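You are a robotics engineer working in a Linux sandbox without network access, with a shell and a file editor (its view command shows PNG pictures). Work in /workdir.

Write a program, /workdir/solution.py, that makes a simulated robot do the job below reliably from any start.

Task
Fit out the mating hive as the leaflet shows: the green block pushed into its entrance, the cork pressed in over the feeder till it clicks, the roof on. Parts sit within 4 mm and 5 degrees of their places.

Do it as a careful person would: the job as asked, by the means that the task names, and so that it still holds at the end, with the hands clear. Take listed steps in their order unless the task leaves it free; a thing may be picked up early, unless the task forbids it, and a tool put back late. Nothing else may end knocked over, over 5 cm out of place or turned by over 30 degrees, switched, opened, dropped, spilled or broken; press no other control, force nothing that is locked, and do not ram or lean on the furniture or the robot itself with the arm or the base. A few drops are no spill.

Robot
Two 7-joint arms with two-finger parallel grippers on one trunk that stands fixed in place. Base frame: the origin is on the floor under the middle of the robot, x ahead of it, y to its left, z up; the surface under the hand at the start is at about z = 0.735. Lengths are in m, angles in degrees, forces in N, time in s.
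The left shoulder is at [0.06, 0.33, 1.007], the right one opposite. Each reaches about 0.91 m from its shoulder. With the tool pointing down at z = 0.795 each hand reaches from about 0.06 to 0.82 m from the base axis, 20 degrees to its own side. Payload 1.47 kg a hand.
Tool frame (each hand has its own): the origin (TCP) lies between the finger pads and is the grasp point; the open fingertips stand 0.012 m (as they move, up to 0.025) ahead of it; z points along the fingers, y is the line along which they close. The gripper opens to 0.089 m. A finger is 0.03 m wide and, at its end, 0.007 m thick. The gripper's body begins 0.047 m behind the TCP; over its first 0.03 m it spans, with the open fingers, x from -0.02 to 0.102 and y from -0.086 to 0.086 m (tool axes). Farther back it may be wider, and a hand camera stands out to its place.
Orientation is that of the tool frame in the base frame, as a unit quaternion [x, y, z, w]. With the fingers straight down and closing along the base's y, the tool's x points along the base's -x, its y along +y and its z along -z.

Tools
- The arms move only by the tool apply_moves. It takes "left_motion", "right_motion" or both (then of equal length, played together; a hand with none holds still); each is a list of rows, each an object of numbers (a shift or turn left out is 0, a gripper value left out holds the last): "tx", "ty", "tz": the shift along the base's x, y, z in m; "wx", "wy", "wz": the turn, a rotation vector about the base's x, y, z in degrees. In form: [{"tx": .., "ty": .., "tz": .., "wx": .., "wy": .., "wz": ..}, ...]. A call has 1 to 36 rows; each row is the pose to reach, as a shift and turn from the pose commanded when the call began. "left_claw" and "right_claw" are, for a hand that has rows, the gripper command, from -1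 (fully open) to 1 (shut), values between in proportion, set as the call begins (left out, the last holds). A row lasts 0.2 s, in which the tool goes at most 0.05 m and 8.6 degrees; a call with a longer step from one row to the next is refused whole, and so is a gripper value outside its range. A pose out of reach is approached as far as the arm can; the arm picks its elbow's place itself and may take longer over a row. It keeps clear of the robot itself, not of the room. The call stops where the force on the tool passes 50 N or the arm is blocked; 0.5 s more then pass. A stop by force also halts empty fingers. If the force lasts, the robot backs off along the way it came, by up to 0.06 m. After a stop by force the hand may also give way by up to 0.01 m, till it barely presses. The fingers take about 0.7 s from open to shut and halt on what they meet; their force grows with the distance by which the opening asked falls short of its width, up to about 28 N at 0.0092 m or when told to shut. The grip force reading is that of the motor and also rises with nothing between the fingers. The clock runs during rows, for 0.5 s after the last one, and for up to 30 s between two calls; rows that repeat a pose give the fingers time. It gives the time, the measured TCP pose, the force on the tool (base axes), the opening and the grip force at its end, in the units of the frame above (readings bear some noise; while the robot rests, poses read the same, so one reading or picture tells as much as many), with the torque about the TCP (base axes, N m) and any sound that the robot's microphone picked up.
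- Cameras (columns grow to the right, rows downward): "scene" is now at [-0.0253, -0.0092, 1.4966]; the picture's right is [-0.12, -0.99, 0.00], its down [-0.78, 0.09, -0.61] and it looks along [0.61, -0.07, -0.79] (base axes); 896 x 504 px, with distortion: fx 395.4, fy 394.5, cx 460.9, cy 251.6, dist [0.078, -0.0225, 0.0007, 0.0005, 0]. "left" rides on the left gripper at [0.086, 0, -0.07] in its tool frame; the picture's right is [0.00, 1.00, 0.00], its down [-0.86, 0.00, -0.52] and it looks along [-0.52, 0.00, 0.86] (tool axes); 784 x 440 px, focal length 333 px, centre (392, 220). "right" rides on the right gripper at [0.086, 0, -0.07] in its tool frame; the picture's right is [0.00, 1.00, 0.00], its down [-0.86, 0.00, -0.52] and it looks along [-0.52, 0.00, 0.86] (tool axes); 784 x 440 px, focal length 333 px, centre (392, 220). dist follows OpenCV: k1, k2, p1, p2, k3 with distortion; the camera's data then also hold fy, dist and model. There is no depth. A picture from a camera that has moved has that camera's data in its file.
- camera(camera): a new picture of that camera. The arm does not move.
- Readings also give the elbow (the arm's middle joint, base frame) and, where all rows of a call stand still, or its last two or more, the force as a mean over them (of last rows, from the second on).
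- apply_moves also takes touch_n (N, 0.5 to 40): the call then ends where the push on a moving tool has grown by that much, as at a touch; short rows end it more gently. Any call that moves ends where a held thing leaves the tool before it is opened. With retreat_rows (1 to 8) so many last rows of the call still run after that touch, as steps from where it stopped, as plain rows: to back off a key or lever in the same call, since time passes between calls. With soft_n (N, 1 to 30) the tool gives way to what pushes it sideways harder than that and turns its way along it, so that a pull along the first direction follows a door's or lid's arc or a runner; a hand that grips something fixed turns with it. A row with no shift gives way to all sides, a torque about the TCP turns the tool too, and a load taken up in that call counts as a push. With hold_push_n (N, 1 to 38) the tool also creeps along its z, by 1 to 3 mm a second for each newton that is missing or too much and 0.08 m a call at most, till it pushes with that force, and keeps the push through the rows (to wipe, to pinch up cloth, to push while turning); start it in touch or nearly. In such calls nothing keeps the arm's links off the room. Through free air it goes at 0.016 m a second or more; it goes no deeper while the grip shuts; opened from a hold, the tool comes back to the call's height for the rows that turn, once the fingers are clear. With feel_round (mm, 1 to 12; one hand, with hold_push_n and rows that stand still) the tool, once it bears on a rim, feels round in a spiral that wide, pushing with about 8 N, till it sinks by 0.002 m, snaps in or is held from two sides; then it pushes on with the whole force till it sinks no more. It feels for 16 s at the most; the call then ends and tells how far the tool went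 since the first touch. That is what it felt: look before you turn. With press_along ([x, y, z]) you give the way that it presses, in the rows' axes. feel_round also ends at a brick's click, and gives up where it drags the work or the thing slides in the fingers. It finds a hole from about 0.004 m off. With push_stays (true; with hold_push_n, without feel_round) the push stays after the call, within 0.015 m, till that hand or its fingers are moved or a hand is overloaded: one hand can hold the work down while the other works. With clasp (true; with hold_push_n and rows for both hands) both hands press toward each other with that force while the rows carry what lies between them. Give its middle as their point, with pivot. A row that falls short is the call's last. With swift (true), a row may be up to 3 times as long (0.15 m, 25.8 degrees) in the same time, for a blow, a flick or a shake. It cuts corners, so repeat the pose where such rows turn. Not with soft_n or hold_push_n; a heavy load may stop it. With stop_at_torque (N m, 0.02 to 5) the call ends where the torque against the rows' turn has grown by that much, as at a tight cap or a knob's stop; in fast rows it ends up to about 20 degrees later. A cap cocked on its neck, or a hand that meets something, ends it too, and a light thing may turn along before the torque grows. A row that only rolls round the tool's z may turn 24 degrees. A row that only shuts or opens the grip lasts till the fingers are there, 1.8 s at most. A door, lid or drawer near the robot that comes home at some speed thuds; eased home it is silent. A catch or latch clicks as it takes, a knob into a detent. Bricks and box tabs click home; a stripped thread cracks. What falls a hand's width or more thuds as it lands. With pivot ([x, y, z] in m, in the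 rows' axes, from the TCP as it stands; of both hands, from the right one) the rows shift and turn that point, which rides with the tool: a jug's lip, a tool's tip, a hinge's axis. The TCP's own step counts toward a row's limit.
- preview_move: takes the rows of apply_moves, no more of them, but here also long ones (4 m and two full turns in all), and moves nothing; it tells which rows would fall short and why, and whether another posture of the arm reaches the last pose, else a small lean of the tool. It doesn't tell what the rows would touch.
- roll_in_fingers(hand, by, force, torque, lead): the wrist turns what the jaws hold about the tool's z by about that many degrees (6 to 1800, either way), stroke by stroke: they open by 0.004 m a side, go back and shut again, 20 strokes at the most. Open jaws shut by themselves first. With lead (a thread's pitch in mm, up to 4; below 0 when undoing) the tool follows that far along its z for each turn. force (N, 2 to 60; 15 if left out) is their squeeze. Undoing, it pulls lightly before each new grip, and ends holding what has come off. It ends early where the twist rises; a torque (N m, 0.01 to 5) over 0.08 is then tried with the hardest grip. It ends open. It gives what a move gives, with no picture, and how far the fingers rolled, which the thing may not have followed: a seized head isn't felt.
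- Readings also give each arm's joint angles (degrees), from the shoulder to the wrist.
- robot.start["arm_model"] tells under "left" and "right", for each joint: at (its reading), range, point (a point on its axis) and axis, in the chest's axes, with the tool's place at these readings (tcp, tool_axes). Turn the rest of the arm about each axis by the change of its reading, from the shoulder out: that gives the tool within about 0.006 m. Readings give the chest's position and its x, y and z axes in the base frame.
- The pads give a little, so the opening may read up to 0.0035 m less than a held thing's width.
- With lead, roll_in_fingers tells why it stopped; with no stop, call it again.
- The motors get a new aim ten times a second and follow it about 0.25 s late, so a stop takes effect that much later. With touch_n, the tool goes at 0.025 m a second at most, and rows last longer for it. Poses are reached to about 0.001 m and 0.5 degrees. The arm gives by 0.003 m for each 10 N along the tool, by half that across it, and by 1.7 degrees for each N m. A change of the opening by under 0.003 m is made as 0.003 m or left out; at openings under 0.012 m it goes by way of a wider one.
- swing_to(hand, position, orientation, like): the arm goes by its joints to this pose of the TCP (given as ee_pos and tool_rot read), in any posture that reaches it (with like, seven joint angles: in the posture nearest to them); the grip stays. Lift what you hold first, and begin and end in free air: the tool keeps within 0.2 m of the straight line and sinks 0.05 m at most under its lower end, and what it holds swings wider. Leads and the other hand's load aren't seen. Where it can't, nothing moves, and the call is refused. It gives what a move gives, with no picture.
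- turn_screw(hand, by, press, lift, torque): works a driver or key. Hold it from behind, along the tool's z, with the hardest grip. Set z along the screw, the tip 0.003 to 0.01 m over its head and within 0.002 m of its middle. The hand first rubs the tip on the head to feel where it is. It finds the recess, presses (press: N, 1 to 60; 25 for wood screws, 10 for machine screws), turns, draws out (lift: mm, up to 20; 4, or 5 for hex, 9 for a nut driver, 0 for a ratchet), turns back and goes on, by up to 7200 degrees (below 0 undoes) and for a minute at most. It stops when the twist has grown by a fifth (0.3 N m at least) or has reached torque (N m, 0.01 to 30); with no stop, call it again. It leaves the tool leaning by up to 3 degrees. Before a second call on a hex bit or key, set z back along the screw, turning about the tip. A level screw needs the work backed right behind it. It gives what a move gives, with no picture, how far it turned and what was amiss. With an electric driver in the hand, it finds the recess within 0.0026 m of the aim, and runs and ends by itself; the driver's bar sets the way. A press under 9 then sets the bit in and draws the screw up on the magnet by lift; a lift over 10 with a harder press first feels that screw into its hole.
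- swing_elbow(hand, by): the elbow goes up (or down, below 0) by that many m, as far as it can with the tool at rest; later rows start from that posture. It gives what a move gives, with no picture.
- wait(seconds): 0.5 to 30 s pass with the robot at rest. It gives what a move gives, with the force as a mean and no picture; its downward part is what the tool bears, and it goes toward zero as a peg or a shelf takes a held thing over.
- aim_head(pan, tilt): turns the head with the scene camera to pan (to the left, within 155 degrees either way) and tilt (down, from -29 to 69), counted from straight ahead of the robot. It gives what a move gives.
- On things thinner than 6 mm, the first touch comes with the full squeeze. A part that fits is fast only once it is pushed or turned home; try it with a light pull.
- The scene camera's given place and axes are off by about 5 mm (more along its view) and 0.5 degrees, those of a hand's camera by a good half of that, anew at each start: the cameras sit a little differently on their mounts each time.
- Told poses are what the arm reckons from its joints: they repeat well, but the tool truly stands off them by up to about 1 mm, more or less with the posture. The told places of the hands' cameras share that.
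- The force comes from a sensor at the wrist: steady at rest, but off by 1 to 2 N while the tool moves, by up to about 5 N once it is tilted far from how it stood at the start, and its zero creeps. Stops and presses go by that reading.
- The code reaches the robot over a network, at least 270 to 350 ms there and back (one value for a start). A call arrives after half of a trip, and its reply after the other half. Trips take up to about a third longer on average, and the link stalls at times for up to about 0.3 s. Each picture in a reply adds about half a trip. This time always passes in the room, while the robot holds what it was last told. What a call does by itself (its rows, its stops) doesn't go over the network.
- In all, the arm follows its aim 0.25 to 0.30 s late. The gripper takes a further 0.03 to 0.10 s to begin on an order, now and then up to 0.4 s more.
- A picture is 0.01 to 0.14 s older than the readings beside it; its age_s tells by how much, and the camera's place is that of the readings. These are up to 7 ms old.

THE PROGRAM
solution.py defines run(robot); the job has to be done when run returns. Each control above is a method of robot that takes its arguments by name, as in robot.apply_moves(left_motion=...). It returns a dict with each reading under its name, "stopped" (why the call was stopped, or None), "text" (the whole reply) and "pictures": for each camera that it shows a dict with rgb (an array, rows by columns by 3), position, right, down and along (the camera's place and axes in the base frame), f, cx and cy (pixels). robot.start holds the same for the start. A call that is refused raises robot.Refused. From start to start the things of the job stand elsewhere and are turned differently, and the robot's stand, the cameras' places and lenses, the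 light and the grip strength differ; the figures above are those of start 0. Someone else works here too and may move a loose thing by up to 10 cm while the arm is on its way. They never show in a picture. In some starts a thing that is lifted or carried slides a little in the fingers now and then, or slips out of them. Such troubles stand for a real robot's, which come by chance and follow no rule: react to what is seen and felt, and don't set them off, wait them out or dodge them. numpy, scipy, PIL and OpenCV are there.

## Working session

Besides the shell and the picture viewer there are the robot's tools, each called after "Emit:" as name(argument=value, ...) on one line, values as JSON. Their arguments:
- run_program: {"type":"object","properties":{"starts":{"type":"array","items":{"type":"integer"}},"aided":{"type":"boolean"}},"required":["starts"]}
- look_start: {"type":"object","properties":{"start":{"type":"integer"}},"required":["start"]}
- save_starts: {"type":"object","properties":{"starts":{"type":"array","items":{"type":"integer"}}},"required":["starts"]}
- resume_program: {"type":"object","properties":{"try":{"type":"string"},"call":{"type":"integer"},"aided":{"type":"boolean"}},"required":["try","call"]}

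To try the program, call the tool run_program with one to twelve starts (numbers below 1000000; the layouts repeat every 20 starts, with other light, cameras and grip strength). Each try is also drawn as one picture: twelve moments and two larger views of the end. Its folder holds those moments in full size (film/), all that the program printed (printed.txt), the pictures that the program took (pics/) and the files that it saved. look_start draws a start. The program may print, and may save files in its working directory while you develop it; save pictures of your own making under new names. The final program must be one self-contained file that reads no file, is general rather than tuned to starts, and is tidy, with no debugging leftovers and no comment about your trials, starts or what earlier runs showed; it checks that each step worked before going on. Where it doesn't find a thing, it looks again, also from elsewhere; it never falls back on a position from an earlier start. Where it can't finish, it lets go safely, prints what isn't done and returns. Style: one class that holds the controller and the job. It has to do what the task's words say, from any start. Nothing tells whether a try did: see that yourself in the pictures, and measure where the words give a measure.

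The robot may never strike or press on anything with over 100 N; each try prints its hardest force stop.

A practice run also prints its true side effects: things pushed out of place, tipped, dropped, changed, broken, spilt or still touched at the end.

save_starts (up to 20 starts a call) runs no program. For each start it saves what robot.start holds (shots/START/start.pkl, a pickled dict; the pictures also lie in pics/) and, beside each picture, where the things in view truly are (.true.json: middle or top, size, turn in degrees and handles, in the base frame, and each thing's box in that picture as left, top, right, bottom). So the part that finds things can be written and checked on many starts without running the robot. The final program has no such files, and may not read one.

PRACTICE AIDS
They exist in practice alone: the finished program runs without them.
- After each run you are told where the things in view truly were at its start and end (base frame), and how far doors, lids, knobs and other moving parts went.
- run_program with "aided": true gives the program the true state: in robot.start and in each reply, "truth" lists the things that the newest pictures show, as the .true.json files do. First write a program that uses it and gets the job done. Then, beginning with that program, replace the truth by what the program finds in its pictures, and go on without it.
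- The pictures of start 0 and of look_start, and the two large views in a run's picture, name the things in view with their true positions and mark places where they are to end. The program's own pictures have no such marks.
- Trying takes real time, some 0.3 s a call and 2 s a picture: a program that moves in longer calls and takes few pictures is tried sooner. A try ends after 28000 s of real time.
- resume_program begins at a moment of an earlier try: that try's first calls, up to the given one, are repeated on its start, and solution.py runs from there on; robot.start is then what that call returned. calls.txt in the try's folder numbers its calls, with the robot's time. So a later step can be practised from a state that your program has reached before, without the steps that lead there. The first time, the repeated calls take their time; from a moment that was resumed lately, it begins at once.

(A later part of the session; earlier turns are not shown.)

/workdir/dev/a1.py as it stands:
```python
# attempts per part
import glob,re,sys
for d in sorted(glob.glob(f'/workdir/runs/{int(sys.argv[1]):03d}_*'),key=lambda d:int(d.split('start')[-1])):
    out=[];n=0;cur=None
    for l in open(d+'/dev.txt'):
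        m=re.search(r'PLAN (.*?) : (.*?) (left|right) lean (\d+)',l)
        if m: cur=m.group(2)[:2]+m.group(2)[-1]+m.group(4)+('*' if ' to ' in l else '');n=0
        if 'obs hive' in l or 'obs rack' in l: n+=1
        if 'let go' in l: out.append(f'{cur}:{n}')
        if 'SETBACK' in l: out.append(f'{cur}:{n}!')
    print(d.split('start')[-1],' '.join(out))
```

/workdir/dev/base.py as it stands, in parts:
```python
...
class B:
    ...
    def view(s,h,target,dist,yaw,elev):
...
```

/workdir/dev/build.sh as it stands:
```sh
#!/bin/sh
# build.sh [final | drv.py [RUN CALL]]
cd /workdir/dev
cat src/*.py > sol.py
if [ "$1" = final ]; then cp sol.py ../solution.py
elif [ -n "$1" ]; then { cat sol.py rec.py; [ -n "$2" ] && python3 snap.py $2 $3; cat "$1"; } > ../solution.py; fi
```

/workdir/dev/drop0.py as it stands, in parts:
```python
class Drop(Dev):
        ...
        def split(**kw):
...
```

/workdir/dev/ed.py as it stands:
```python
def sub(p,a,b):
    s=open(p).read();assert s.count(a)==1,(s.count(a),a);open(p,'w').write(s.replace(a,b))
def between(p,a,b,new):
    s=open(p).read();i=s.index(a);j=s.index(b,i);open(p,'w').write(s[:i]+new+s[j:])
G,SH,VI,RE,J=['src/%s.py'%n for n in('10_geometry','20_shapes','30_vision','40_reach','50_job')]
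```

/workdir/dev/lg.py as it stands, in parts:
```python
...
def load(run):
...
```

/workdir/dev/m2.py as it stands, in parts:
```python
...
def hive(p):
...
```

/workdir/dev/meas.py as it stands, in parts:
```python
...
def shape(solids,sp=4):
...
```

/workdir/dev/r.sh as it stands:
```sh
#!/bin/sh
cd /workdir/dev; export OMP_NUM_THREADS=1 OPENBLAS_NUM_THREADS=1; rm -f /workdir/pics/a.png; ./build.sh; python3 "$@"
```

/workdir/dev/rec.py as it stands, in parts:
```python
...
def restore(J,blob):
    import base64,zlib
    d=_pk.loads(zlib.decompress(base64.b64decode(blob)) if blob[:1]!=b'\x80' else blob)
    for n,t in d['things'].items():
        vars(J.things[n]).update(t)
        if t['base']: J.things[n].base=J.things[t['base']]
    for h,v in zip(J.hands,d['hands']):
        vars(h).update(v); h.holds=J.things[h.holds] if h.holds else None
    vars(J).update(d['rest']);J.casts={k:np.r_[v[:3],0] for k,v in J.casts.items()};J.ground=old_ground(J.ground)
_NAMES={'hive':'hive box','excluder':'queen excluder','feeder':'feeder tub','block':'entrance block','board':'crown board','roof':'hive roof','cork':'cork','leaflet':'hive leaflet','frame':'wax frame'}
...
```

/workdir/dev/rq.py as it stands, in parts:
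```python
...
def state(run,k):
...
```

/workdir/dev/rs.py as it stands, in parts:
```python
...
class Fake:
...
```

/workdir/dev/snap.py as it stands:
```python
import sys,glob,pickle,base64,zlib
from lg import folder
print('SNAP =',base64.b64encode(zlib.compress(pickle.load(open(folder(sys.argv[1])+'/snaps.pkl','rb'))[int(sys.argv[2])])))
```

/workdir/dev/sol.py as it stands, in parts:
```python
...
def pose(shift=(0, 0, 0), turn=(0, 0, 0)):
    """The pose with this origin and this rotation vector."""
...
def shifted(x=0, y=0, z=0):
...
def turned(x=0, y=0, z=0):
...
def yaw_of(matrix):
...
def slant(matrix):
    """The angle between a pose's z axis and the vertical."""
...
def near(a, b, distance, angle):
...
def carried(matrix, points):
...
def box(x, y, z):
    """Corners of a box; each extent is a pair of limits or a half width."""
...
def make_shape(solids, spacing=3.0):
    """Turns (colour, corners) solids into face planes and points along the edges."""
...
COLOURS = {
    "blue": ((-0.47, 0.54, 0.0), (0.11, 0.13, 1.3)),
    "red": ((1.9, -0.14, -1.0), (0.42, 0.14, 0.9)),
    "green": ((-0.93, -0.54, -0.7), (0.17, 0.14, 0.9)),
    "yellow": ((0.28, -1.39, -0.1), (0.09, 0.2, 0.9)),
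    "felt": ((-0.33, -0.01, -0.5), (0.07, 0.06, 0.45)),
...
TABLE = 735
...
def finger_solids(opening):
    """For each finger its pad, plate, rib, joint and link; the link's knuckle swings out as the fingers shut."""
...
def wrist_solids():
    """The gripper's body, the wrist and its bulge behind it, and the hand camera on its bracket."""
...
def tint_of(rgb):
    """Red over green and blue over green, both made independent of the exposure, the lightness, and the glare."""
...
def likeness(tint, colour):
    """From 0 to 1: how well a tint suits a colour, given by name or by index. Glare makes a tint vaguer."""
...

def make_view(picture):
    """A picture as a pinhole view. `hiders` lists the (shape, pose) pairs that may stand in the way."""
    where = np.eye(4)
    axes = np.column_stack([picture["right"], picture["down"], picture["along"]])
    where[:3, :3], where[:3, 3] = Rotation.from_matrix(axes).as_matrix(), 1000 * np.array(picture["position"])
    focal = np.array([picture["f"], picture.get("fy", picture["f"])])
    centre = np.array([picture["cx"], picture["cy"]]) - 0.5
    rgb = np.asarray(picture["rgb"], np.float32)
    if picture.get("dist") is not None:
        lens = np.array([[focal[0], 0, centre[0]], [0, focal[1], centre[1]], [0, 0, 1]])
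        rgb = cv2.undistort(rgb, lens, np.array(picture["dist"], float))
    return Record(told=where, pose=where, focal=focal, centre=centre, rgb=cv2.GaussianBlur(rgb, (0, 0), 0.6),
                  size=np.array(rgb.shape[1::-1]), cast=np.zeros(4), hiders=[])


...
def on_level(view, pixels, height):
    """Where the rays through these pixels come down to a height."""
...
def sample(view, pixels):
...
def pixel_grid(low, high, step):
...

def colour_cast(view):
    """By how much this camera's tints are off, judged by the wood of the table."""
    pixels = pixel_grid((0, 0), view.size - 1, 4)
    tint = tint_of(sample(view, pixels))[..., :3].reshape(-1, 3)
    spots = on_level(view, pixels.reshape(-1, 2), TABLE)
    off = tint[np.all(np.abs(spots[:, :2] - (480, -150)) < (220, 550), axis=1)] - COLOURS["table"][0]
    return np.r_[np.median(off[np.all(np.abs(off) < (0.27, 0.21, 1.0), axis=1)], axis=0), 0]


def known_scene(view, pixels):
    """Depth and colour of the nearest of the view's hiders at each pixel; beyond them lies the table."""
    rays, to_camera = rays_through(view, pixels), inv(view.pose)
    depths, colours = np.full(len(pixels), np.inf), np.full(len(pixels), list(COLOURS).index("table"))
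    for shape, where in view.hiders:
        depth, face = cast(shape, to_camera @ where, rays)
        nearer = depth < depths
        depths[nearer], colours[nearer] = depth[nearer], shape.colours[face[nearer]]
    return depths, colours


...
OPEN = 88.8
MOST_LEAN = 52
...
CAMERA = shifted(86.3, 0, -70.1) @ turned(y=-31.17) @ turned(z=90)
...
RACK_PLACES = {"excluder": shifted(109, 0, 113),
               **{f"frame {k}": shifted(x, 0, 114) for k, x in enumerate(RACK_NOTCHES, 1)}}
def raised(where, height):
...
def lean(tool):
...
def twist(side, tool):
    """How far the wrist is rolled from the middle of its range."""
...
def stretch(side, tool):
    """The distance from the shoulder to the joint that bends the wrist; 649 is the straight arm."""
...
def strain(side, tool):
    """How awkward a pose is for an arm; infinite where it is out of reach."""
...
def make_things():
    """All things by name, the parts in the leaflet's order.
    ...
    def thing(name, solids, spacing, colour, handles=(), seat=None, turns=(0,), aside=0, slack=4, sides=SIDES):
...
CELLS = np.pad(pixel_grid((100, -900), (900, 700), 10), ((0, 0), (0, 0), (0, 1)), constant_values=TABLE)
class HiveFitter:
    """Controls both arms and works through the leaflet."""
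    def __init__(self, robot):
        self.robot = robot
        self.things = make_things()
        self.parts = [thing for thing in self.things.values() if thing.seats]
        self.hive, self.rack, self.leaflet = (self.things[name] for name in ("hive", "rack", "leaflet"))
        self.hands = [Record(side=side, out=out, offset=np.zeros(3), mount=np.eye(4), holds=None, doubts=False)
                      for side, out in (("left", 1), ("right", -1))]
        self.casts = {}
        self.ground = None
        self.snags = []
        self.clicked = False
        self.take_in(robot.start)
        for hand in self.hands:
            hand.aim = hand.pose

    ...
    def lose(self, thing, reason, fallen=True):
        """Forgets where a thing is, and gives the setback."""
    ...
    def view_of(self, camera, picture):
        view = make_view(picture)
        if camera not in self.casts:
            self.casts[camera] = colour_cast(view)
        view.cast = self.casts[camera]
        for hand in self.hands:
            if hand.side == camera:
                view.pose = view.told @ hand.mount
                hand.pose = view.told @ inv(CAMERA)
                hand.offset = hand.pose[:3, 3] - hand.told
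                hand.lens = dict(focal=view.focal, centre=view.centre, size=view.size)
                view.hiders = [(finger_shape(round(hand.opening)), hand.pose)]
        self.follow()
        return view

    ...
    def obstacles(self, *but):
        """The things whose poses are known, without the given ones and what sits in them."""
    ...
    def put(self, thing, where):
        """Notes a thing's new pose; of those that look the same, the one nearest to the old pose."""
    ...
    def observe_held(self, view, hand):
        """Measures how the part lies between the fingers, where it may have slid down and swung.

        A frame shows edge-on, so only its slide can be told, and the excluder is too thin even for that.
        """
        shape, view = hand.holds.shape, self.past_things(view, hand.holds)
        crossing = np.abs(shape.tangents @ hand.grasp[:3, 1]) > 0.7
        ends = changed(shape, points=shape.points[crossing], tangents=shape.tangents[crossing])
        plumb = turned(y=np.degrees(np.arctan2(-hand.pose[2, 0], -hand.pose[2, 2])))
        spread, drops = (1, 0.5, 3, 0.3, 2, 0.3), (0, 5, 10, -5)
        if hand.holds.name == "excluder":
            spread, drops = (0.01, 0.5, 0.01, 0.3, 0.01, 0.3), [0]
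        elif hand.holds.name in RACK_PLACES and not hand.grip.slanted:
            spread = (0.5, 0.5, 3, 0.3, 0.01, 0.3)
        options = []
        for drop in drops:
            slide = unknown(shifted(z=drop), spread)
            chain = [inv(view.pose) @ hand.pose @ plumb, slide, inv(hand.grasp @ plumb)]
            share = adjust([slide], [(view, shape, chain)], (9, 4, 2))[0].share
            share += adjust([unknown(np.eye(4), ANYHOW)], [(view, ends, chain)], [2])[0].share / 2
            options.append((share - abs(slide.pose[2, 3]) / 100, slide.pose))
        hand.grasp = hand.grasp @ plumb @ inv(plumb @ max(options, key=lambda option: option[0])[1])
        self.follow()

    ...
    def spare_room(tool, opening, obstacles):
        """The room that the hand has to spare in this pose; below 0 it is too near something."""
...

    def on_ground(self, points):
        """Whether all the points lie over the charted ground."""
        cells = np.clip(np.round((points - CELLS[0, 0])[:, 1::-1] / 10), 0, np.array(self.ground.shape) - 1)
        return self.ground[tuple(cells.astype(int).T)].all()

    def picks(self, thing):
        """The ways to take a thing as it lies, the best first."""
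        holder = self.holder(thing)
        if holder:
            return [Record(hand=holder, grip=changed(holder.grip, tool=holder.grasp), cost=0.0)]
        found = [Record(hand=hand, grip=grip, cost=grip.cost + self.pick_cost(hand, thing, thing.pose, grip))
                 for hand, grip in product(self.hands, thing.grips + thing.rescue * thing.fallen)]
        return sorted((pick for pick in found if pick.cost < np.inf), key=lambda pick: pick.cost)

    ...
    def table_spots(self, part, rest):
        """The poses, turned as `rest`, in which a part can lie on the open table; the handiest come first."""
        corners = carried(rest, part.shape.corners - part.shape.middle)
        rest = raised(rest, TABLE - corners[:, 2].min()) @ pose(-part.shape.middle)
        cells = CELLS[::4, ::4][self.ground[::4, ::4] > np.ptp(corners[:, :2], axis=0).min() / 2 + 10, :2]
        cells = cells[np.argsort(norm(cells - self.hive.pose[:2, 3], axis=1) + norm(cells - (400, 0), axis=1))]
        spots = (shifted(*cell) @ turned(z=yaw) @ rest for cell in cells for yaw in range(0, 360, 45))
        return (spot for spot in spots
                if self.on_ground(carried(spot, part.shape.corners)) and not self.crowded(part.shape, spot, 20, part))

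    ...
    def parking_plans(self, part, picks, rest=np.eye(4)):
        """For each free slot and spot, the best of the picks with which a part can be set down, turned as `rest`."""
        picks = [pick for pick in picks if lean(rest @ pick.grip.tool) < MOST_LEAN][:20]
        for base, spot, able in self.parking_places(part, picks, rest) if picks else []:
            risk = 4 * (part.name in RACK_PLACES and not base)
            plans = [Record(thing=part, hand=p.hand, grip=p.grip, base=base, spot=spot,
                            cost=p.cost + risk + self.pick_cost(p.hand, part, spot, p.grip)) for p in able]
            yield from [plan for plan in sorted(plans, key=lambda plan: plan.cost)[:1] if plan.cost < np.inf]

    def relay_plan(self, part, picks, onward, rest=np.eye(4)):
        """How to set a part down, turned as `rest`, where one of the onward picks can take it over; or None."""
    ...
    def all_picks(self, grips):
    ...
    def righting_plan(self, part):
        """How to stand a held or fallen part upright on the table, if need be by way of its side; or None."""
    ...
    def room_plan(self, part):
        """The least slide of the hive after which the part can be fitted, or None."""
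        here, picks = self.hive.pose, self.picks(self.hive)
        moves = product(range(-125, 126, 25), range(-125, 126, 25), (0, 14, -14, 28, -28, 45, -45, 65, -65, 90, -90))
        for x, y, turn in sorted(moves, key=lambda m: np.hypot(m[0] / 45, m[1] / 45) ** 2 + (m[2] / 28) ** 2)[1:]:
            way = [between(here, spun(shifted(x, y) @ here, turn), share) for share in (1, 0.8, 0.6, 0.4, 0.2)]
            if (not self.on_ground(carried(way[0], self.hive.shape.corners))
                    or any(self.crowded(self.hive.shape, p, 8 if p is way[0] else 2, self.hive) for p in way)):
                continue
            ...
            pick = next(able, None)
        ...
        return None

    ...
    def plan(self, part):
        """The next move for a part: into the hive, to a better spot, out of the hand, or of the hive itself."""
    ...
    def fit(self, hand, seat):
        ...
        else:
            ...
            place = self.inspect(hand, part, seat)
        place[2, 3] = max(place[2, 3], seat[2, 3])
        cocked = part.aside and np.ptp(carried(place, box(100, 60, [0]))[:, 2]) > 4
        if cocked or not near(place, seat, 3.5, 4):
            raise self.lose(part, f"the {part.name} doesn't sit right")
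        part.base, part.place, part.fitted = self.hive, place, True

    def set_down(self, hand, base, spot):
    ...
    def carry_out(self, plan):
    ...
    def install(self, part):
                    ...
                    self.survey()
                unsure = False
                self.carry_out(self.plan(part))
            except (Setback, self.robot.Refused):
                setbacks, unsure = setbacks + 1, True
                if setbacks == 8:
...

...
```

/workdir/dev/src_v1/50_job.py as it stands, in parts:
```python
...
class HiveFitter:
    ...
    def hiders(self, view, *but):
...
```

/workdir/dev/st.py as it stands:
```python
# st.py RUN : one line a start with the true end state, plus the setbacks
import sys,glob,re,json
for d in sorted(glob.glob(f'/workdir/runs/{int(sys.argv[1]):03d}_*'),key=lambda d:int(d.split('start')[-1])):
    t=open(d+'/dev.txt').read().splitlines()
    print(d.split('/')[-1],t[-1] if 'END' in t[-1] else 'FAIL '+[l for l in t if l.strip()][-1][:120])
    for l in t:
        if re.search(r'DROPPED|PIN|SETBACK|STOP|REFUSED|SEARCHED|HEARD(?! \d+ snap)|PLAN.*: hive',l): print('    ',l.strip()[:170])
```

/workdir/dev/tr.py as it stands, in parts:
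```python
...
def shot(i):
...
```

```bash
cd /workdir/dev; cat tr.py; cat t2.py; ls ../shots | wc -l; ls ../shots/1000 ../shots/1000/pics; df -h /workdir | tail -1
```

```text
import json,pickle,numpy as np
from sol import *
def truthposes(things):
    P={};n=0
    for t in things:
        c=np.array(t['centre'])*1000;k=t['name']
        T=pose((c[0],c[1],t['foot_top_z'][0]*1000),(0,0,t['yaw']))
        if k=='hive box':P['hive']=T@shifted(y=20)
        elif k=='wax frame':P[f'frame {n+1}']=T@shifted(z=96);n+=1
        elif k=='queen excluder':P['excluder']=T@shifted(z=103)
        else:P[{'feeder tub':'feeder','entrance block':'block','crown board':'board','hive roof':'roof','cork':'cork','hive leaflet':'leaflet'}.get(k,k)]=T
    return P
def shot(i):
    T={}
    for c in ['scene','left','right']:
        for t in json.load(open(f'/workdir/shots/{i}/pics/000_{c}.true.json'))['things']: T[(t['name'],tuple(t['centre']))]=t
    P=truthposes(T.values());P['rack']=P['excluder']@shifted(-109,0,-113)
    return pickle.load(open(f'/workdir/shots/{i}/start.pkl','rb')),P
def old_ground(H):
    if not isinstance(H,ConvexHull): return H
    among=np.max(CELLS[...,:2]@H.equations[:,:2].T+H.equations[:,2],axis=-1)<20
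    beside=(np.abs(CELLS[...,0]-H.min_bound[0]-150)<150)&(CELLS[...,1]<H.max_bound[1]+180)&(CELLS[...,1]>H.min_bound[1]-60)
    return 10*cv2.distanceTransform((among|beside).astype(np.uint8),cv2.DIST_L2,5)
from t1 import *
FLAT=(30,30,.3,.05,.05,10)
for i in map(int,sys.argv[1:]):
    d,P=shot(i);P['full_rack']=P['rack']
    for c in('left','right','scene'):
        v=make_view(d['pictures'][c]);v.cast=colour_cast(v,735);hid=[];t0=time.time()
        if c!='scene':
            e,r,_=calib(v);v.pose=v.told@e;hid=[(FING,v.told@inv(NOM))]
        line=f'{i} {c[0]} '
        for k,col,sym in(('hive','blue',360),('full_rack','pine',360),('board','pine',360),('roof','felt',180),('feeder','red',180),('leaflet','white',360),('block','green',360),('cork','cork',1)):
            best=None
            for g in guesses(v,SH[k],col,np.eye(4),735,hid,range(0,sym,10)):
                u=unknown(g,FLAT);r=adjust([u],[(v,SH[k],[inv(v.pose),u],hid)],(10,6,3,2))[0]
                cm,vis=colour_match(v,SH[k],u.pose,hid)
                if best is None or r.share*cm*vis**.3>best[0]: best=(r.share*cm*vis**.3,r.share,cm,vis,u.pose)
            if best and k in P:
                dist,ang=apart(best[4],P[k]);ang=0 if sym==1 else min(ang,abs(sym-ang))
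                line+=f'| {k[:4]} {"!" if dist>20 or ang>10 else ""}{dist:.0f},{ang:.0f} {best[1]*100:.0f}/{best[2]*100:.0f}/{best[3]*100:.0f} '
            if best and best[1]*best[2]>.3: hid=hid+[(SH[k],best[4])]
        print(line,'%.0fs'%(time.time()-t0))
80
../shots/1000:
pics
start.pkl

../shots/1000/pics:
000_left.json
000_left.png
000_left.true.json
000_right.json
000_right.png
000_right.true.json
000_scene.json
000_scene.png
000_scene.true.json
/dev/vda        252G  6.1G   76G   8% /
```

```bash
cd /workdir/dev; cat > col5.py <<'EOF'
from rs import *
import glob
th=make_things();out=[]
def add(tag_,d,P):
    for c in('left','right','scene'):
        v=make_view(d['pictures'][c])
        v.hiders=[(th[k].shape,T) for k,T in P.items() if k in th]
        if c!='scene': v.hiders.append((make_shape(finger_solids(OPEN)+wrist_solids()[:1]),v.told@inv(CAMERA)))
        px=pixel_grid((0,0),v.size-2,2);dep,col=known_scene(v,px.reshape(-1,2));col=col.reshape(px.shape[:2]);rgb=sample(v,px)
        spots=on_level(v,px.reshape(-1,2),TABLE).reshape(*px.shape[:2],3);ont=np.all(np.abs(spots[...,:2]-(480,-150))<(200,500),-1)
        m={}
        for i,n in enumerate(COLOURS):
            k=cv2.erode((col==i).astype(np.uint8),np.ones((3,3)))>0
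            if n=='table':k&=ont
            if k.sum()>15: m[n]=rgb[k][np.random.default_rng(0).integers(k.sum(),size=300)]
        out.append((tag_,c,m,rgb[ont][::4]))
for i in list(range(20))+list(range(1000,1060)): add(i,*shot(i))
for d in sorted(glob.glob('/workdir/runs/02[679]_*')):
    s=pickle.load(open(d+'/log.pkl','rb'))[0][2];i=int(d.split('start')[-1])
    for p in s['pictures'].values(): p['rgb']=cv2.imdecode(p['rgb'],1)
    add(i,s,shot(i%20)[1])
pickle.dump(out,open('col5.pkl','wb'))
EOF
./r.sh col5.py 2>&1 | tail -3; cat > x.py <<'EOF'
from rs import *
D=pickle.load(open('col5.pkl','rb'))
C=np.array([np.median(tint_of(m['table']),0)[:3]-COLOURS['table'][0] for _,_,m,_ in D])
print(len(D),np.percentile(C,[0,1,5,25,50,75,95,99,100],axis=0))
for k in np.argsort(-norm(C[:,:2],axis=1))[:14]: print(D[k][:2],C[k],np.median(D[k][2]['table'],0),np.median(D[k][2]['blue'],0) if 'blue' in D[k][2] else '',np.median(D[k][2]['black'],0) if 'black' in D[k][2] else '')
for k in np.r_[np.argsort(C[:,2])[:4],np.argsort(C[:,2])[-4:]]: print(D[k][:2],C[k],np.median(D[k][2]['table'],0))
EOF
python3 x.py
```

```text
348 [[-0.55 -0.15 -0.58]
 [-0.17 -0.13 -0.49]
 [-0.1  -0.1  -0.38]
 [-0.04 -0.04 -0.22]
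 [-0.    0.01 -0.08]
 [ 0.05  0.05  0.07]
 [ 0.1   0.09  0.33]
 [ 0.15  0.13  0.51]
 [ 0.26  0.28  0.64]]
(69, 'right') [-0.55  0.28  0.11] [73.94 85.22 92.36] [ 74.48 129.66 196.42] [35.62 54.64 71.24]
(53, 'scene') [ 0.26 -0.14  0.17] [116.64  81.83  66.6 ] [ 97.8  114.68 138.65] 
(1047, 'scene') [-0.23  0.12 -0.05] [78.14 72.83 71.48] [ 80.15 123.86 173.47] 
(1011, 'scene') [ 0.22 -0.1  -0.06] [96.5  68.65 57.9 ] [111.34 132.62 162.36] 
(54, 'scene') [ 0.22 -0.09 -0.16] [88.   63.24 53.07] [ 97.51 116.39 144.12] 
(71, 'left') [-0.17  0.16 -0.16] [71.49 64.82 65.13] [ 73.91 112.42 164.66] [22.   26.21 32.55]
(1025, 'left') [-0.2   0.12 -0.14] [73.17 67.1  66.85] [ 91.88 137.2  191.46] [27.19 32.34 39.71]
(1039, 'left') [ 0.14 -0.15  0.14] [109.33  82.37  67.78] [129.04 161.9  192.35] [49.55 47.24 46.31]
(1056, 'right') [-0.15  0.11  0.21] [98.64 88.11 86.35] [110.41 155.71 203.03] [40.21 46.71 54.86]
(51, 'left') [ 0.14 -0.12  0.08] [105.22  78.45  65.22] [102.21 126.33 155.58] [33.78 31.41 31.13]
(1015, 'right') [-0.16  0.07  0.19] [97.36 86.89 82.98] [109.62 155.14 204.05] [44.94 51.68 59.63]
(1051, 'left') [-0.1   0.14 -0.08] [79.45 68.68 67.9 ] [ 87.57 124.46 175.04] [25.05 28.21 34.75]
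(56, 'left') [ 0.12 -0.12 -0.05] [94.63 70.46 58.65] [ 88.79 111.71 139.43] [35.74 33.99 34.86]
(1042, 'right') [ 0.13 -0.11  0.41] [128.89  99.7   84.3 ] [126.35 157.66 188.76] [54.97 52.95 52.79]
(1028, 'scene') [-0.   -0.04 -0.58] [55.9  44.14 39.04]
(45, 'left') [-0.05  0.13 -0.56] [52.98 43.66 43.46]
(50, 'scene') [ 0.01 -0.1  -0.53] [59.77 47.01 39.12]
(1030, 'scene') [ 0.   -0.02 -0.51] [59.24 47.06 42.03]
(73, 'left') [ 0.01 -0.01  0.53] [131.43 108.32  98.1 ]
(1034, 'right') [-0.05  0.05  0.58] [129.95 111.57 106.15]
(0, 'right') [0.09 0.01 0.62] [141.64 111.28 102.05]
(0, 'left') [ 0.1  -0.01  0.64] [143.54 112.52 102.57]
```

```bash
cd /workdir/dev; cat > x.py <<'EOF'
from rs import *
D=pickle.load(open('col5.pkl','rb'))
def mode(rgb):
    tint=tint_of(rgb)[:,:3];off=tint-COLOURS['table'][0];off=off[np.abs(off[:,2])<1.0]
    tries=off[::len(off)//60+1]
    close=np.all(np.abs(off-tries[:,None])<(0.1,0.08,0.5),axis=2)
    c=tries[close.sum(1).argmax()]
    return np.median(off[np.all(np.abs(off-c)<(0.2,0.16,1.0),axis=1)],axis=0)
E=np.array([mode(a)-(np.median(tint_of(m['table']),0)[:3]-COLOURS['table'][0]) for _,_,m,a in D]);print(np.abs(E).max(0),E.std(0))
names=['blue','red','green','yellow','felt','pine','beech','cork','steel','white','wax']
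def lik(m,mode_):
    t=np.median(m['table'],0);c=np.median(tint_of(m['table']),0)[:3]-COLOURS['table'][0]
    g=np.ones(3)
    if mode_:
        for _ in range(6):
            c=np.median(tint_of(m['table']*g),0)[:3]-COLOURS['table'][0]
            g=g*np.exp(-0.8*(np.array([c[0],0,c[1]])-(c[0]+c[1])/3))
        c=np.median(tint_of(m['table']*g),0)[:3]-COLOURS['table'][0]
    out=[]
    for n in names:
        if n not in m: out.append(np.nan);continue
        t=tint_of(m[n]*g);t[:,3]=tint_of(m[n])[:,3];out.append(np.median(likeness(t-np.r_[c,0],n)))
    return out
C=np.array([np.median(tint_of(m['table']),0)[:3]-COLOURS['table'][0] for _,_,m,_ in D])
print(names)
for k in np.argsort(-norm(C[:,:2],axis=1))[:7]:
    print(D[k][:2]);print('  add ',np.array(lik(D[k][2],0)));print('  gain',np.array(lik(D[k][2],1)))
for md in(0,1):
    A=np.array([lik(d[2],md) for d in D]);print(np.nanmean(A,0),np.nanpercentile(A,3,axis=0))
EOF
python3 x.py
```

```text
[0.02 0.02 0.12] [0.   0.   0.02]
['blue', 'red', 'green', 'yellow', 'felt', 'pine', 'beech', 'cork', 'steel', 'white', 'wax']
(69, 'right')
  add  [0.76 0.99 1.   0.47 0.99 0.06 0.98 0.21 0.98 0.68 0.97]
  gain [1.   0.99 1.   0.98 1.   0.93 0.98 0.97 1.   0.98 0.99]
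(53, 'scene')
  add  [1.   0.96 1.   0.98 1.   0.84 0.95  nan  nan 1.    nan]
  gain [1.   0.93 1.   1.   1.   1.   0.94  nan  nan 0.99  nan]
(1047, 'scene')
  add  [1.   0.98 1.   1.   1.   0.57 0.99 0.59  nan 0.98  nan]
  gain [1.   0.99 1.   1.   1.   1.   0.99 1.    nan 1.    nan]
(1011, 'scene')
  add  [1.   0.96 1.    nan 1.   0.97 0.95  nan  nan 0.98  nan]
  gain [1.   0.95 1.    nan 1.   1.   0.92  nan  nan 0.97  nan]
(54, 'scene')
  add  [1.   0.97 1.    nan 1.   0.95 0.97  nan 0.99 1.   1.  ]
  gain [1.   0.95 1.    nan 1.   1.   0.97  nan 1.   0.99 1.  ]
(71, 'left')
  add  [1.   0.96 1.    nan  nan 0.97 0.99 0.98 0.98 1.   1.  ]
  gain [1.   0.96 1.    nan  nan 1.   1.   1.   0.98 0.61 0.99]
(1025, 'left')
  add  [0.99 0.95 1.   1.    nan 0.97 0.99 0.98 0.54 0.99 0.7 ]
  gain [1.   0.97 1.   0.99  nan 0.99 1.   1.   0.61 1.   0.62]
[1.   0.96 0.99 1.   0.97 0.98 0.98 0.95 0.88 0.96 0.89] [0.99 0.77 0.97 1.   0.84 0.88 0.93 0.56 0.23 0.35 0.19]
[1.   0.96 0.99 1.   0.97 0.98 0.98 0.95 0.87 0.95 0.89] [0.99 0.76 0.94 1.   0.87 0.83 0.93 0.57 0.2  0.32 0.19]
```

```bash
cd /workdir/dev; cat > e.py <<'EOF'
from ed import *
sub(VI,'''def make_view(picture):
    """A picture as a pinhole view. `hiders` lists the (shape, pose) pairs that may stand in the way."""''','''def make_view(picture, gains, tint_error):
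    """A picture as a pinhole view. `hiders` lists the (shape, pose) pairs that may stand in the way."""''')
sub(VI,'''    rgb = np.asarray(picture["rgb"], np.float32)
''','''    rgb = np.asarray(picture["rgb"], float)
    rgb = np.float32(rgb * gains ** (1 - (rgb / 255) ** 6))
''')
sub(VI,"cast=np.zeros(4), hiders","cast=tint_error, hiders")
between(VI,"def colour_cast(view):","def known_scene(",'''def table_tint(view):
    """By how much the commonest tint on the table is off that of its wood."""
    pixels = pixel_grid((0, 0), view.size - 1, 4)
    off = tint_of(sample(view, pixels))[..., :3].reshape(-1, 3) - COLOURS["table"][0]
    spots = on_level(view, pixels.reshape(-1, 2), TABLE)
    off = off[np.all(np.abs(spots[:, :2] - (480, -150)) < (220, 550), axis=1)]
    off = off[np.abs(off[:, 2]) <= max(1.1, np.quantile(np.abs(off[:, 2]), 0.5))]
    commonest = max(off[::len(off) // 60 + 1], key=lambda one: np.all(np.abs(off - one) < (0.1, 0.08, 0.5), 1).sum())
    return np.r_[np.median(off[np.all(np.abs(off - commonest) < (0.2, 0.16, 1), axis=1)], axis=0), 0]


def colour_balance(picture):
    """The gains that take a camera's colour cast away, and the error of tint that remains."""
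    gains, error = np.ones(3), np.zeros(4)
    for _ in range(4):
        gains *= np.exp(0.8 * (error[:2].sum() / 3 - np.array([error[0], 0, error[1]])))
        error = table_tint(make_view(picture, gains, error))
    return gains, error


''')
sub(J,'''        view = make_view(picture)
        if camera not in self.casts:
            self.casts[camera] = colour_cast(view)
        view.cast = self.casts[camera]
''','''        view = make_view(picture, *self.balances[camera])
''')
sub(J,'''        self.casts = {}
''','''        self.balances = {camera: colour_balance(picture) for camera, picture in robot.start["pictures"].items()}
''')
for f in('rec.py','rs.py'):
    sub(f,"J.casts={k:np.r_[v[:3],0] for k,v in J.casts.items()}","J.balances={**J.balances,**{k:(np.ones(3),np.r_[v[:3],0]) for k,v in vars(J).pop('casts',{}).items()}}")
# block: no pitch estimate
sub(J,'''        A frame shows edge-on, so only its slide can be told, and the excluder is too thin even for that.''','''        Of a frame and the block only the slide can be told, and the excluder is too thin even for that.''')
sub(J,'''        elif hand.holds.name in RACK_PLACES and not hand.grip.slanted:
            spread = (0.5, 0.5, 3, 0.3, 0.01, 0.3)''','''        elif hand.holds.name in (*RACK_PLACES, "block") and not hand.grip.slanted:
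            spread = (0.5, 0.5, 3, 0.3, 0.01, 0.3)''')
# accept what already sits
sub(J,'''        place[2, 3] = max(place[2, 3], seat[2, 3])
        cocked = part.aside and np.ptp(carried(place, box(100, 60, [0]))[:, 2]) > 4
        if cocked or not near(place, seat, 3.5, 4):
            raise self.lose(part, f"the {part.name} doesn't sit right")
        part.base, part.place, part.fitted = self.hive, place, True
''','''        if not self.accept(part, place, seat):
            raise self.lose(part, f"the {part.name} doesn't sit right")

    def accept(self, part, place, seat):
        """Notes a part as fitted if this pose in the hive is close enough to its seat. Tells whether it is."""
        place = raised(place, max(0, (seat - place)[2, 3]))
        cocked = part.aside and np.ptp(carried(place, box(100, 60, [0]))[:, 2]) > 4
        if near(place, seat, 3.5, 4) and not cocked:
            part.base, part.place, part.fitted = self.hive, place, True
        return part.fitted

    def found_in_seat(self, part):
        """Whether a part that had got lost has turned up right in its seat. The cork would still need its click."""
        found = part.fallen and part.name != "cork" and part.pose is not None and self.hive.pose is not None
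        return found and any(self.accept(part, inv(self.hive.pose) @ part.pose, seat) for seat in part.seats)
''')
sub(J,'''                unsure = False
                self.carry_out(self.plan(part))
''','''                unsure = False
                if not self.found_in_seat(part):
                    self.carry_out(self.plan(part))
''')
EOF
python3 e.py; cat > x.py <<'EOF'
from rq import *
import time
s=load('29.69')[0][2];t0=time.time();print(HiveFitter(Fake(s)).balances,time.time()-t0)
for run,k in(('29.65',56),('27.54',71)):
    J=state(run,k);b=J.things['block'];pk=J.picks(b);print(run,b.pose[:3,3],slant(b.pose),len(pk),[(p.hand.side,round(lean(p.grip.tool))) for p in pk][:10])
    from collections import Counter
    C=Counter()
    for h in J.hands:
        for g in b.grips+b.rescue:
            tool=b.pose@g.tool
            if lean(tool)>52: continue
            around=J.obstacles(b)+[Record(shape=b.shape,pose=b.pose)]
            w=carried(tool,(0,0,-247))
            why='span' if not 150<stretch(h.side,tool)<634 else 'roll' if abs(twist(h.side,tool))>168 else 'cramp' if strain(h.side,tool)==np.inf else 'table' if J.spare_room(tool,g.opening,[])<0 else next((getattr(t,'name','self') for t in around if J.spare_room(tool,g.opening,[t])<0),'ok')
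            C[h.side,why]+=1
    print(C)
EOF
./r.sh x.py
```

```text
{'scene': (array([1.05, 0.99, 0.96]), array([0.  , 0.  , 0.04, 0.  ])), 'right': (array([1.34, 0.94, 0.79]), array([0.02, 0.  , 0.12, 0.  ])), 'left': (array([1.02, 1.  , 0.98]), array([0.  , 0.  , 0.07, 0.  ]))} 0.6980454921722412
29.65 [191.75 -11.54 757.09] 165.2882068212769 59 [('right', 165), ('left', 165), ('left', 165), ('right', 180), ('left', 180), ('left', 150), ('left', 180), ('right', 150), ('left', 150), ('right', 180)]
Counter({('right', 'ok'): 37, ('left', 'ok'): 31, ('right', 'table'): 29, ('left', 'roll'): 21, ('left', 'table'): 20, ('right', 'cramp'): 18, ('left', 'cramp'): 12})
27.54 [ 623.87 -243.32  757.25] 178.62918299365484 0 []
Counter({('left', 'span'): 72, ('right', 'hive'): 35, ('right', 'table'): 20, ('right', 'roll'): 18, ('left', 'table'): 9, ('right', 'span'): 6, ('right', 'leaflet'): 5, ('left', 'hive'): 3})
```

```bash
cd /workdir/dev; cat > e.py <<'EOF'
from ed import *
between(J,"    def righting_plan(","    def room_plan(",'''    def righting_plan(self, part):
        """How to stand a held or fallen part upright, or else lay it on its side or its head on the way there."""
        picks = self.picks(part)
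        plan, goals = next(self.parking_plans(part, picks), None), [np.eye(4)]
        for rests in (part.sides, [turned(x=180)]):
            onward = self.all_picks(g for g in part.rescue if any(lean(goal @ g.tool) < MOST_LEAN for goal in goals))
            plan = plan or next(filter(None, (self.relay_plan(part, picks, onward, rest) for rest in rests)), None)
            goals = rests
        return plan

''')
EOF
python3 e.py; cat > x.py <<'EOF'
from rq import *
import time
for run,k in(('29.65',56),('27.54',71)):
    J=state(run,k);b=J.things['block']
    for _ in range(7):
        t0=time.time()
        try: p=J.plan(b)
        except Setback as e: print(run,e,time.time()-t0);break
        print(run,p.thing.name,p.hand.side,round(lean(p.grip.tool)),None if p.spot is None else (p.spot[:3,3],round(slant(p.spot)),round(yaw_of(p.spot))),'%.0fs'%(time.time()-t0))
        if p.spot is None: break
        J.put(p.thing,p.spot)
        if p.thing is b: b.fallen=slant(p.spot)>10
EOF
./r.sh x.py
```

```text
29.65 block right 180 (array([300., -20., 757.]), 180, 90) 2sTraceback (most recent call last):
  File "/workdir/dev/x.py", line 7, in <module>
    try: p=J.plan(b)
           ~~~~~~^^^
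  File "/workdir/dev/sol.py", line 1465, in plan
    plan = holder and holder.doubts and self.righting_plan(part) or self.part_plan(part)
                                                                    ~~~~~~~~~~~~~~^^^^^^
  File "/workdir/dev/sol.py", line 1423, in part_plan
    picks = self.picks(part)
  File "/workdir/dev/sol.py", line 1356, in picks
    for hand, grip in product(self.hands, thing.grips + thing.rescue * thing.fallen)]
                                                        ~~~~~~~~~~~~~^~~~~~~~~~~~~~
TypeError: can't multiply sequence by non-int of type 'numpy.bool'
```

```bash
cd /workdir/dev; cat > e.py <<'EOF'
from ed import *
sub(J,"thing.grips + thing.rescue * thing.fallen)]","thing.grips + (thing.rescue if thing.fallen else []))]")
EOF
python3 e.py; ./r.sh x.py
```

```text
29.65 block right 180 (array([300., -20., 757.]), 180, 90) 2s
29.65 block right 135 (array([ 300., -351.,  754.]), 90, 0) 3s
29.65 block right 45 (array([220.,  20., 735.]), 0, 45) 2s
29.65 block left 16 None 1s
27.54 hive right 0 (array([ 470.02, -206.95,  735.74]), 0, 94) 3s
27.54 block right 165 (array([420., -20., 757.]), 180, 90) 1s
27.54 block left 135 (array([351.,  20., 754.]), 90, 90) 1s
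27.54 block right 45 (array([420., -20., 735.]), 0, -135) 1s
27.54 hive right 0 (array([ 470.02, -231.95,  735.74]), 0, 80) 4s
27.54 block right 12 None 1s
```

```bash
cd /workdir/dev; cat > e.py <<'EOF'
from ed import *
sub(J,'''        cells = CELLS[::4, ::4][self.ground[::4, ::4] > np.ptp(corners[:, :2], axis=0).min() / 2 + 10, :2]
        cells = cells[np.argsort(norm(cells - self.hive.pose[:2, 3], axis=1) + norm(cells - (400, 0), axis=1))]
        spots = (shifted(*cell) @ turned(z=yaw) @ rest for cell in cells for yaw in range(0, 360, 45))
''','''        cells, to_edge = CELLS[::4, ::4, :2].reshape(-1, 2), self.ground[::4, ::4].ravel()
        way = norm(cells - self.hive.pose[:2, 3], axis=1) + norm(cells - (400, 0), axis=1)
        order = np.argsort(way - 3 * np.minimum(to_edge, 120))
        cells = cells[order][to_edge[order] > np.ptp(corners[:, :2], axis=0).min() / 2 + 10]
        spots = (shifted(*cell) @ turned(z=yaw) @ rest for cell in cells for yaw in range(0, 360, 45))
''')
sub(J,'''            risk = 4 * (part.name in RACK_PLACES and not base)
''','''            risk = 0 if base else 4 * (part.name in RACK_PLACES) + max(0, 120 - self.to_edge(spot[:3, 3])) / 20
''')
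between(J,"    def on_ground(","    def picks(",'''    def to_edge(self, points):
        """How far the outermost of the points lies within the charted ground."""
        cells = np.round((np.atleast_2d(points) - CELLS[0, 0])[:, 1::-1] / 10)
        return self.ground[tuple(np.clip(cells, 0, np.array(self.ground.shape) - 1).astype(int).T)].min()

''')
sub(J,"if self.on_ground(carried(spot, part.shape.corners)) and","if self.to_edge(carried(spot, part.shape.corners)) and")
sub(J,"if (not self.on_ground(carried(way[0]","if (not self.to_edge(carried(way[0]")
EOF
python3 e.py; ./r.sh x.py; export OMP_NUM_THREADS=1 OPENBLAS_NUM_THREADS=1; (python3 t3.py 1 2 3 5 6 > o1.txt 2>&1 & python3 t3.py 8 9 10 11 13 16 > o2.txt 2>&1; wait); cut -c1-110 o1.txt o2.txt; ./build.sh drv.py 29.65 56
```

```text
29.65 block right 180 (array([300., -20., 757.]), 180, 90) 2s
29.65 block right 135 (array([ 300., -351.,  754.]), 90, 0) 3s
29.65 block right 45 (array([300., -20., 735.]), 0, -90) 2s
29.65 block left 16 None 1s
27.54 hive right 0 (array([ 470.02, -206.95,  735.74]), 0, 94) 3s
27.54 block right 165 (array([420., -20., 757.]), 180, 90) 1s
27.54 block left 135 (array([351.,  20., 754.]), 90, 90) 2s
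27.54 block right 45 (array([420., -20., 735.]), 0, -135) 1s
27.54 hive right 0 (array([ 470.02, -231.95,  735.74]), 0, 80) 4s
27.54 block right 12 None 1s
1 [hive R 0,-25,-0] blk R*15 5.3| blk L16 2.2| exr R0 0.4| fer R0 0.8| fr1 R15 1.2| fr2 R15 1.2| fr3 L15 1.1| 
2 blk L*0 4.7| blk R12 4.2| exr L10 0.6| fer L0 0.8| fr1 R*30 3.6| fr1 R0 1.9| fr2 R40 2.6| fr3 L30 1.8| fr4 L
3 blk L30 2.9| exr R0 0.5| fer L*0 1.8| fer R0 0.8| fr1 R15 1.2| fr2 R15 1.1| fr3 R30 1.8| fr4 L0 5.6| bod R0 
5 blk L*8 5.2| blk L16 2.0| exr R0 0.4| fer R0 0.9| fr1 R0 0.8| fr2 L0 0.8| fr3 L0 0.8| fr4 L0 1.9| bod L0 0.6
6 [hive R 0,0,14] blk L*0 5.7| blk R16 3.6| exr R0 0.4| fer R0 0.7| fr1 R0 0.8| fr2 R0 0.8| fr3 R0 0.8| fr4 R0
8 blk L*0 2.6| blk L16 2.0| exr R0 0.4| fer L*0 1.8| fer R0 0.8| fr1 R15 1.2| fr2 L0 1.1| fr3 L0 0.8| fr4 L0 1
9 blk R*8 2.8| blk L16 2.0| exr R0 0.4| fer R0 0.8| fr1 R0 0.8| fr2 R0 0.8| fr3 R0 0.8| fr4 R0 2.2| bod R15 2.
10 blk L*15 3.0| blk L16 2.1| exr R0 0.4| fer R0 0.8| fr1 R0 0.8| fr2 R0 0.8| fr3 L15 1.1| fr4 L0 2.0| bod L15
11 blk L*12 4.2| blk R16 2.3| exr R0 0.4| fer R8 1.3| fr1 R0 2.0| fr2 R15 1.1| fr3 R15 1.1| fr4 R30 2.1| bod R
13 blk R16 2.4| exr R10 0.6| fer L*0 2.0| fer R0 0.9| fr1 L15 1.2| fr2 L15 1.1| fr3 L15 1.1| fr4 L0 1.9| bod R
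16 [hive R 0,-50,-28] blk L*30 10.3| blk R12 4.7| exr R0 0.5| fer L8 1.4| fr1 R0 3.6| fr2 R15 1.1| fr3 R30 1.8
```

Emit:
resume_program(try="029_start65", call=56, aided=true)

```text
start 65: the program ran to its end; ended at 1171 s after 378 calls; force stops 0; side effects: none; picture: runs/033_start65/film.png
truly, at the start (base frame, m): hive box middle [0.438, -0.157, 0.798], turned -92.0 degrees; wax frame middle [0.48, 0.244, 0.801], turned -90.0 degrees; wax frame middle [0.48, 0.202, 0.801], turned -90.0 degrees; wax frame middle [0.48, 0.16, 0.801], turned -90.0 degrees; wax frame middle [0.48, 0.118, 0.801], turned -90.0 degrees; queen excluder middle [0.48, 0.072, 0.796], turned -90.0 degrees; feeder tub middle [0.273, 0.12, 0.786], turned 111.0 degrees; entrance block middle [0.377, 0.031, 0.746], turned 115.0 degrees; crown board middle [0.257, -0.184, 0.747], turned -89.0 degrees; hive roof middle [0.46, -0.528, 0.776], turned -4.0 degrees; cork middle [0.573, -0.048, 0.747], turned 161.0 degrees; hive leaflet middle [0.73, -0.12, 0.868], turned -89.0 degrees
truly, at the end (base frame, m): hive box middle [0.438, -0.161, 0.798], turned -78.0 degrees; entrance block middle [0.38, -0.138, 0.758], turned -78.0 degrees; crown board middle [0.458, -0.158, 0.865], turned -78.0 degrees; hive roof middle [0.457, -0.157, 0.888], turned -78.0 degrees; cork middle [0.474, -0.233, 0.865], turned 78.0 degrees
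```

```bash
cd /workdir/dev; cat > s.sh <<'EOF'
#!/bin/sh
cd /workdir/dev; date; python3 st.py $1 | sed 's/; the commanded pose is now the measured one//; s/!! SETBACK/!!/; s/ out of the fingers//' | grep -v "STOP.*left the tool\|HEARD.*thud\|PLAN.*: hive" | cut -c1-150; python3 a1.py $1 | sed 's/ [a-z]*[0-9]*:1\b//g'
EOF
chmod +x s.sh; ./s.sh 30; grep PLAN ../runs/030*/dev.txt | head -8 | cut -c1-150
```

```text
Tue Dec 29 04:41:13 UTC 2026grep: ../runs/030*/dev.txt: No such file or directory
```

```bash
cd /workdir/dev; ./s.sh 33; grep PLAN ../runs/033*/dev.txt | head -8 | cut -c1-150
```

```text
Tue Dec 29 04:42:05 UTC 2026
033_start65 378 t1170 END
     !! 76 the excluder slipped
     95 t462 PIN excluder [490.8  69.8 785. ] [490.9 72.4 848.1 | 0.2 0.2 89.2] slant 0 err -0.3 0.4 0.6 yaw 0.2 tilt 0 cpu 10
     !! 180 the frame 3 slipped
     199 t711 PIN frame 3 [552.2  39.2 785. ] [593.8 40.5 741.0 | 0.3 118.3 -0.3] slant 118 err 0.6 -0.2 -0.3 yaw -0.2 tilt 117 cpu 9
     !! 319 the roof slipped
     337 t1056 PIN roof [ 449.9 -513.   785. ] [460.4 -523.3 734.5 | 0.2 0.3 176.0] slant 0 err -0.5 -1.2 -0.5 yaw -0.0 tilt 0 cpu 8
     !! 343 the roof slipped
     361 t1124 PIN roof [ 462.4 -517.6  785. ] [462.2 -518.3 734.7 | -0.1 0.1 -4.6] slant 0 err 0.3 -1.3 -0.3 yaw 0.4 tilt 0 cpu 8
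65 blk180*:0 blk135*:0 blk45*:0 exr0:0! fr30:0! fr3115*:0 fr350*:0 rof0:0! rof0:0!
0 t0 PLAN block : block right lean 180 cost 8.5 to [300.0 -20.0 757.0 | 127.3 127.3 0.0] cpu 2
15 t241 PLAN block : block right lean 135 cost 8.6 to [300.0 -351.0 754.0 | -90.0 -0.0 -0.0] cpu 3
30 t284 PLAN block : block right lean 45 cost 6.9 to [300.0 -20.0 735.0 | -0.0 -0.0 -90.0] cpu 2
46 t331 PLAN block : block left lean 16 cost 2.0  cpu 1
69 t386 PLAN excluder : excluder right lean 0 cost 0.4  cpu 0
95 t462 PLAN excluder : excluder right lean 0 cost 0.4  cpu 0
113 t515 PLAN feeder : feeder right lean 0 cost 0.8  cpu 0
134 t565 PLAN frame 1 : frame 1 right lean 0 cost 0.8  cpu 0
```

```bash
cd /workdir/dev; ./build.sh drv.py
```

```text
(no output)
```

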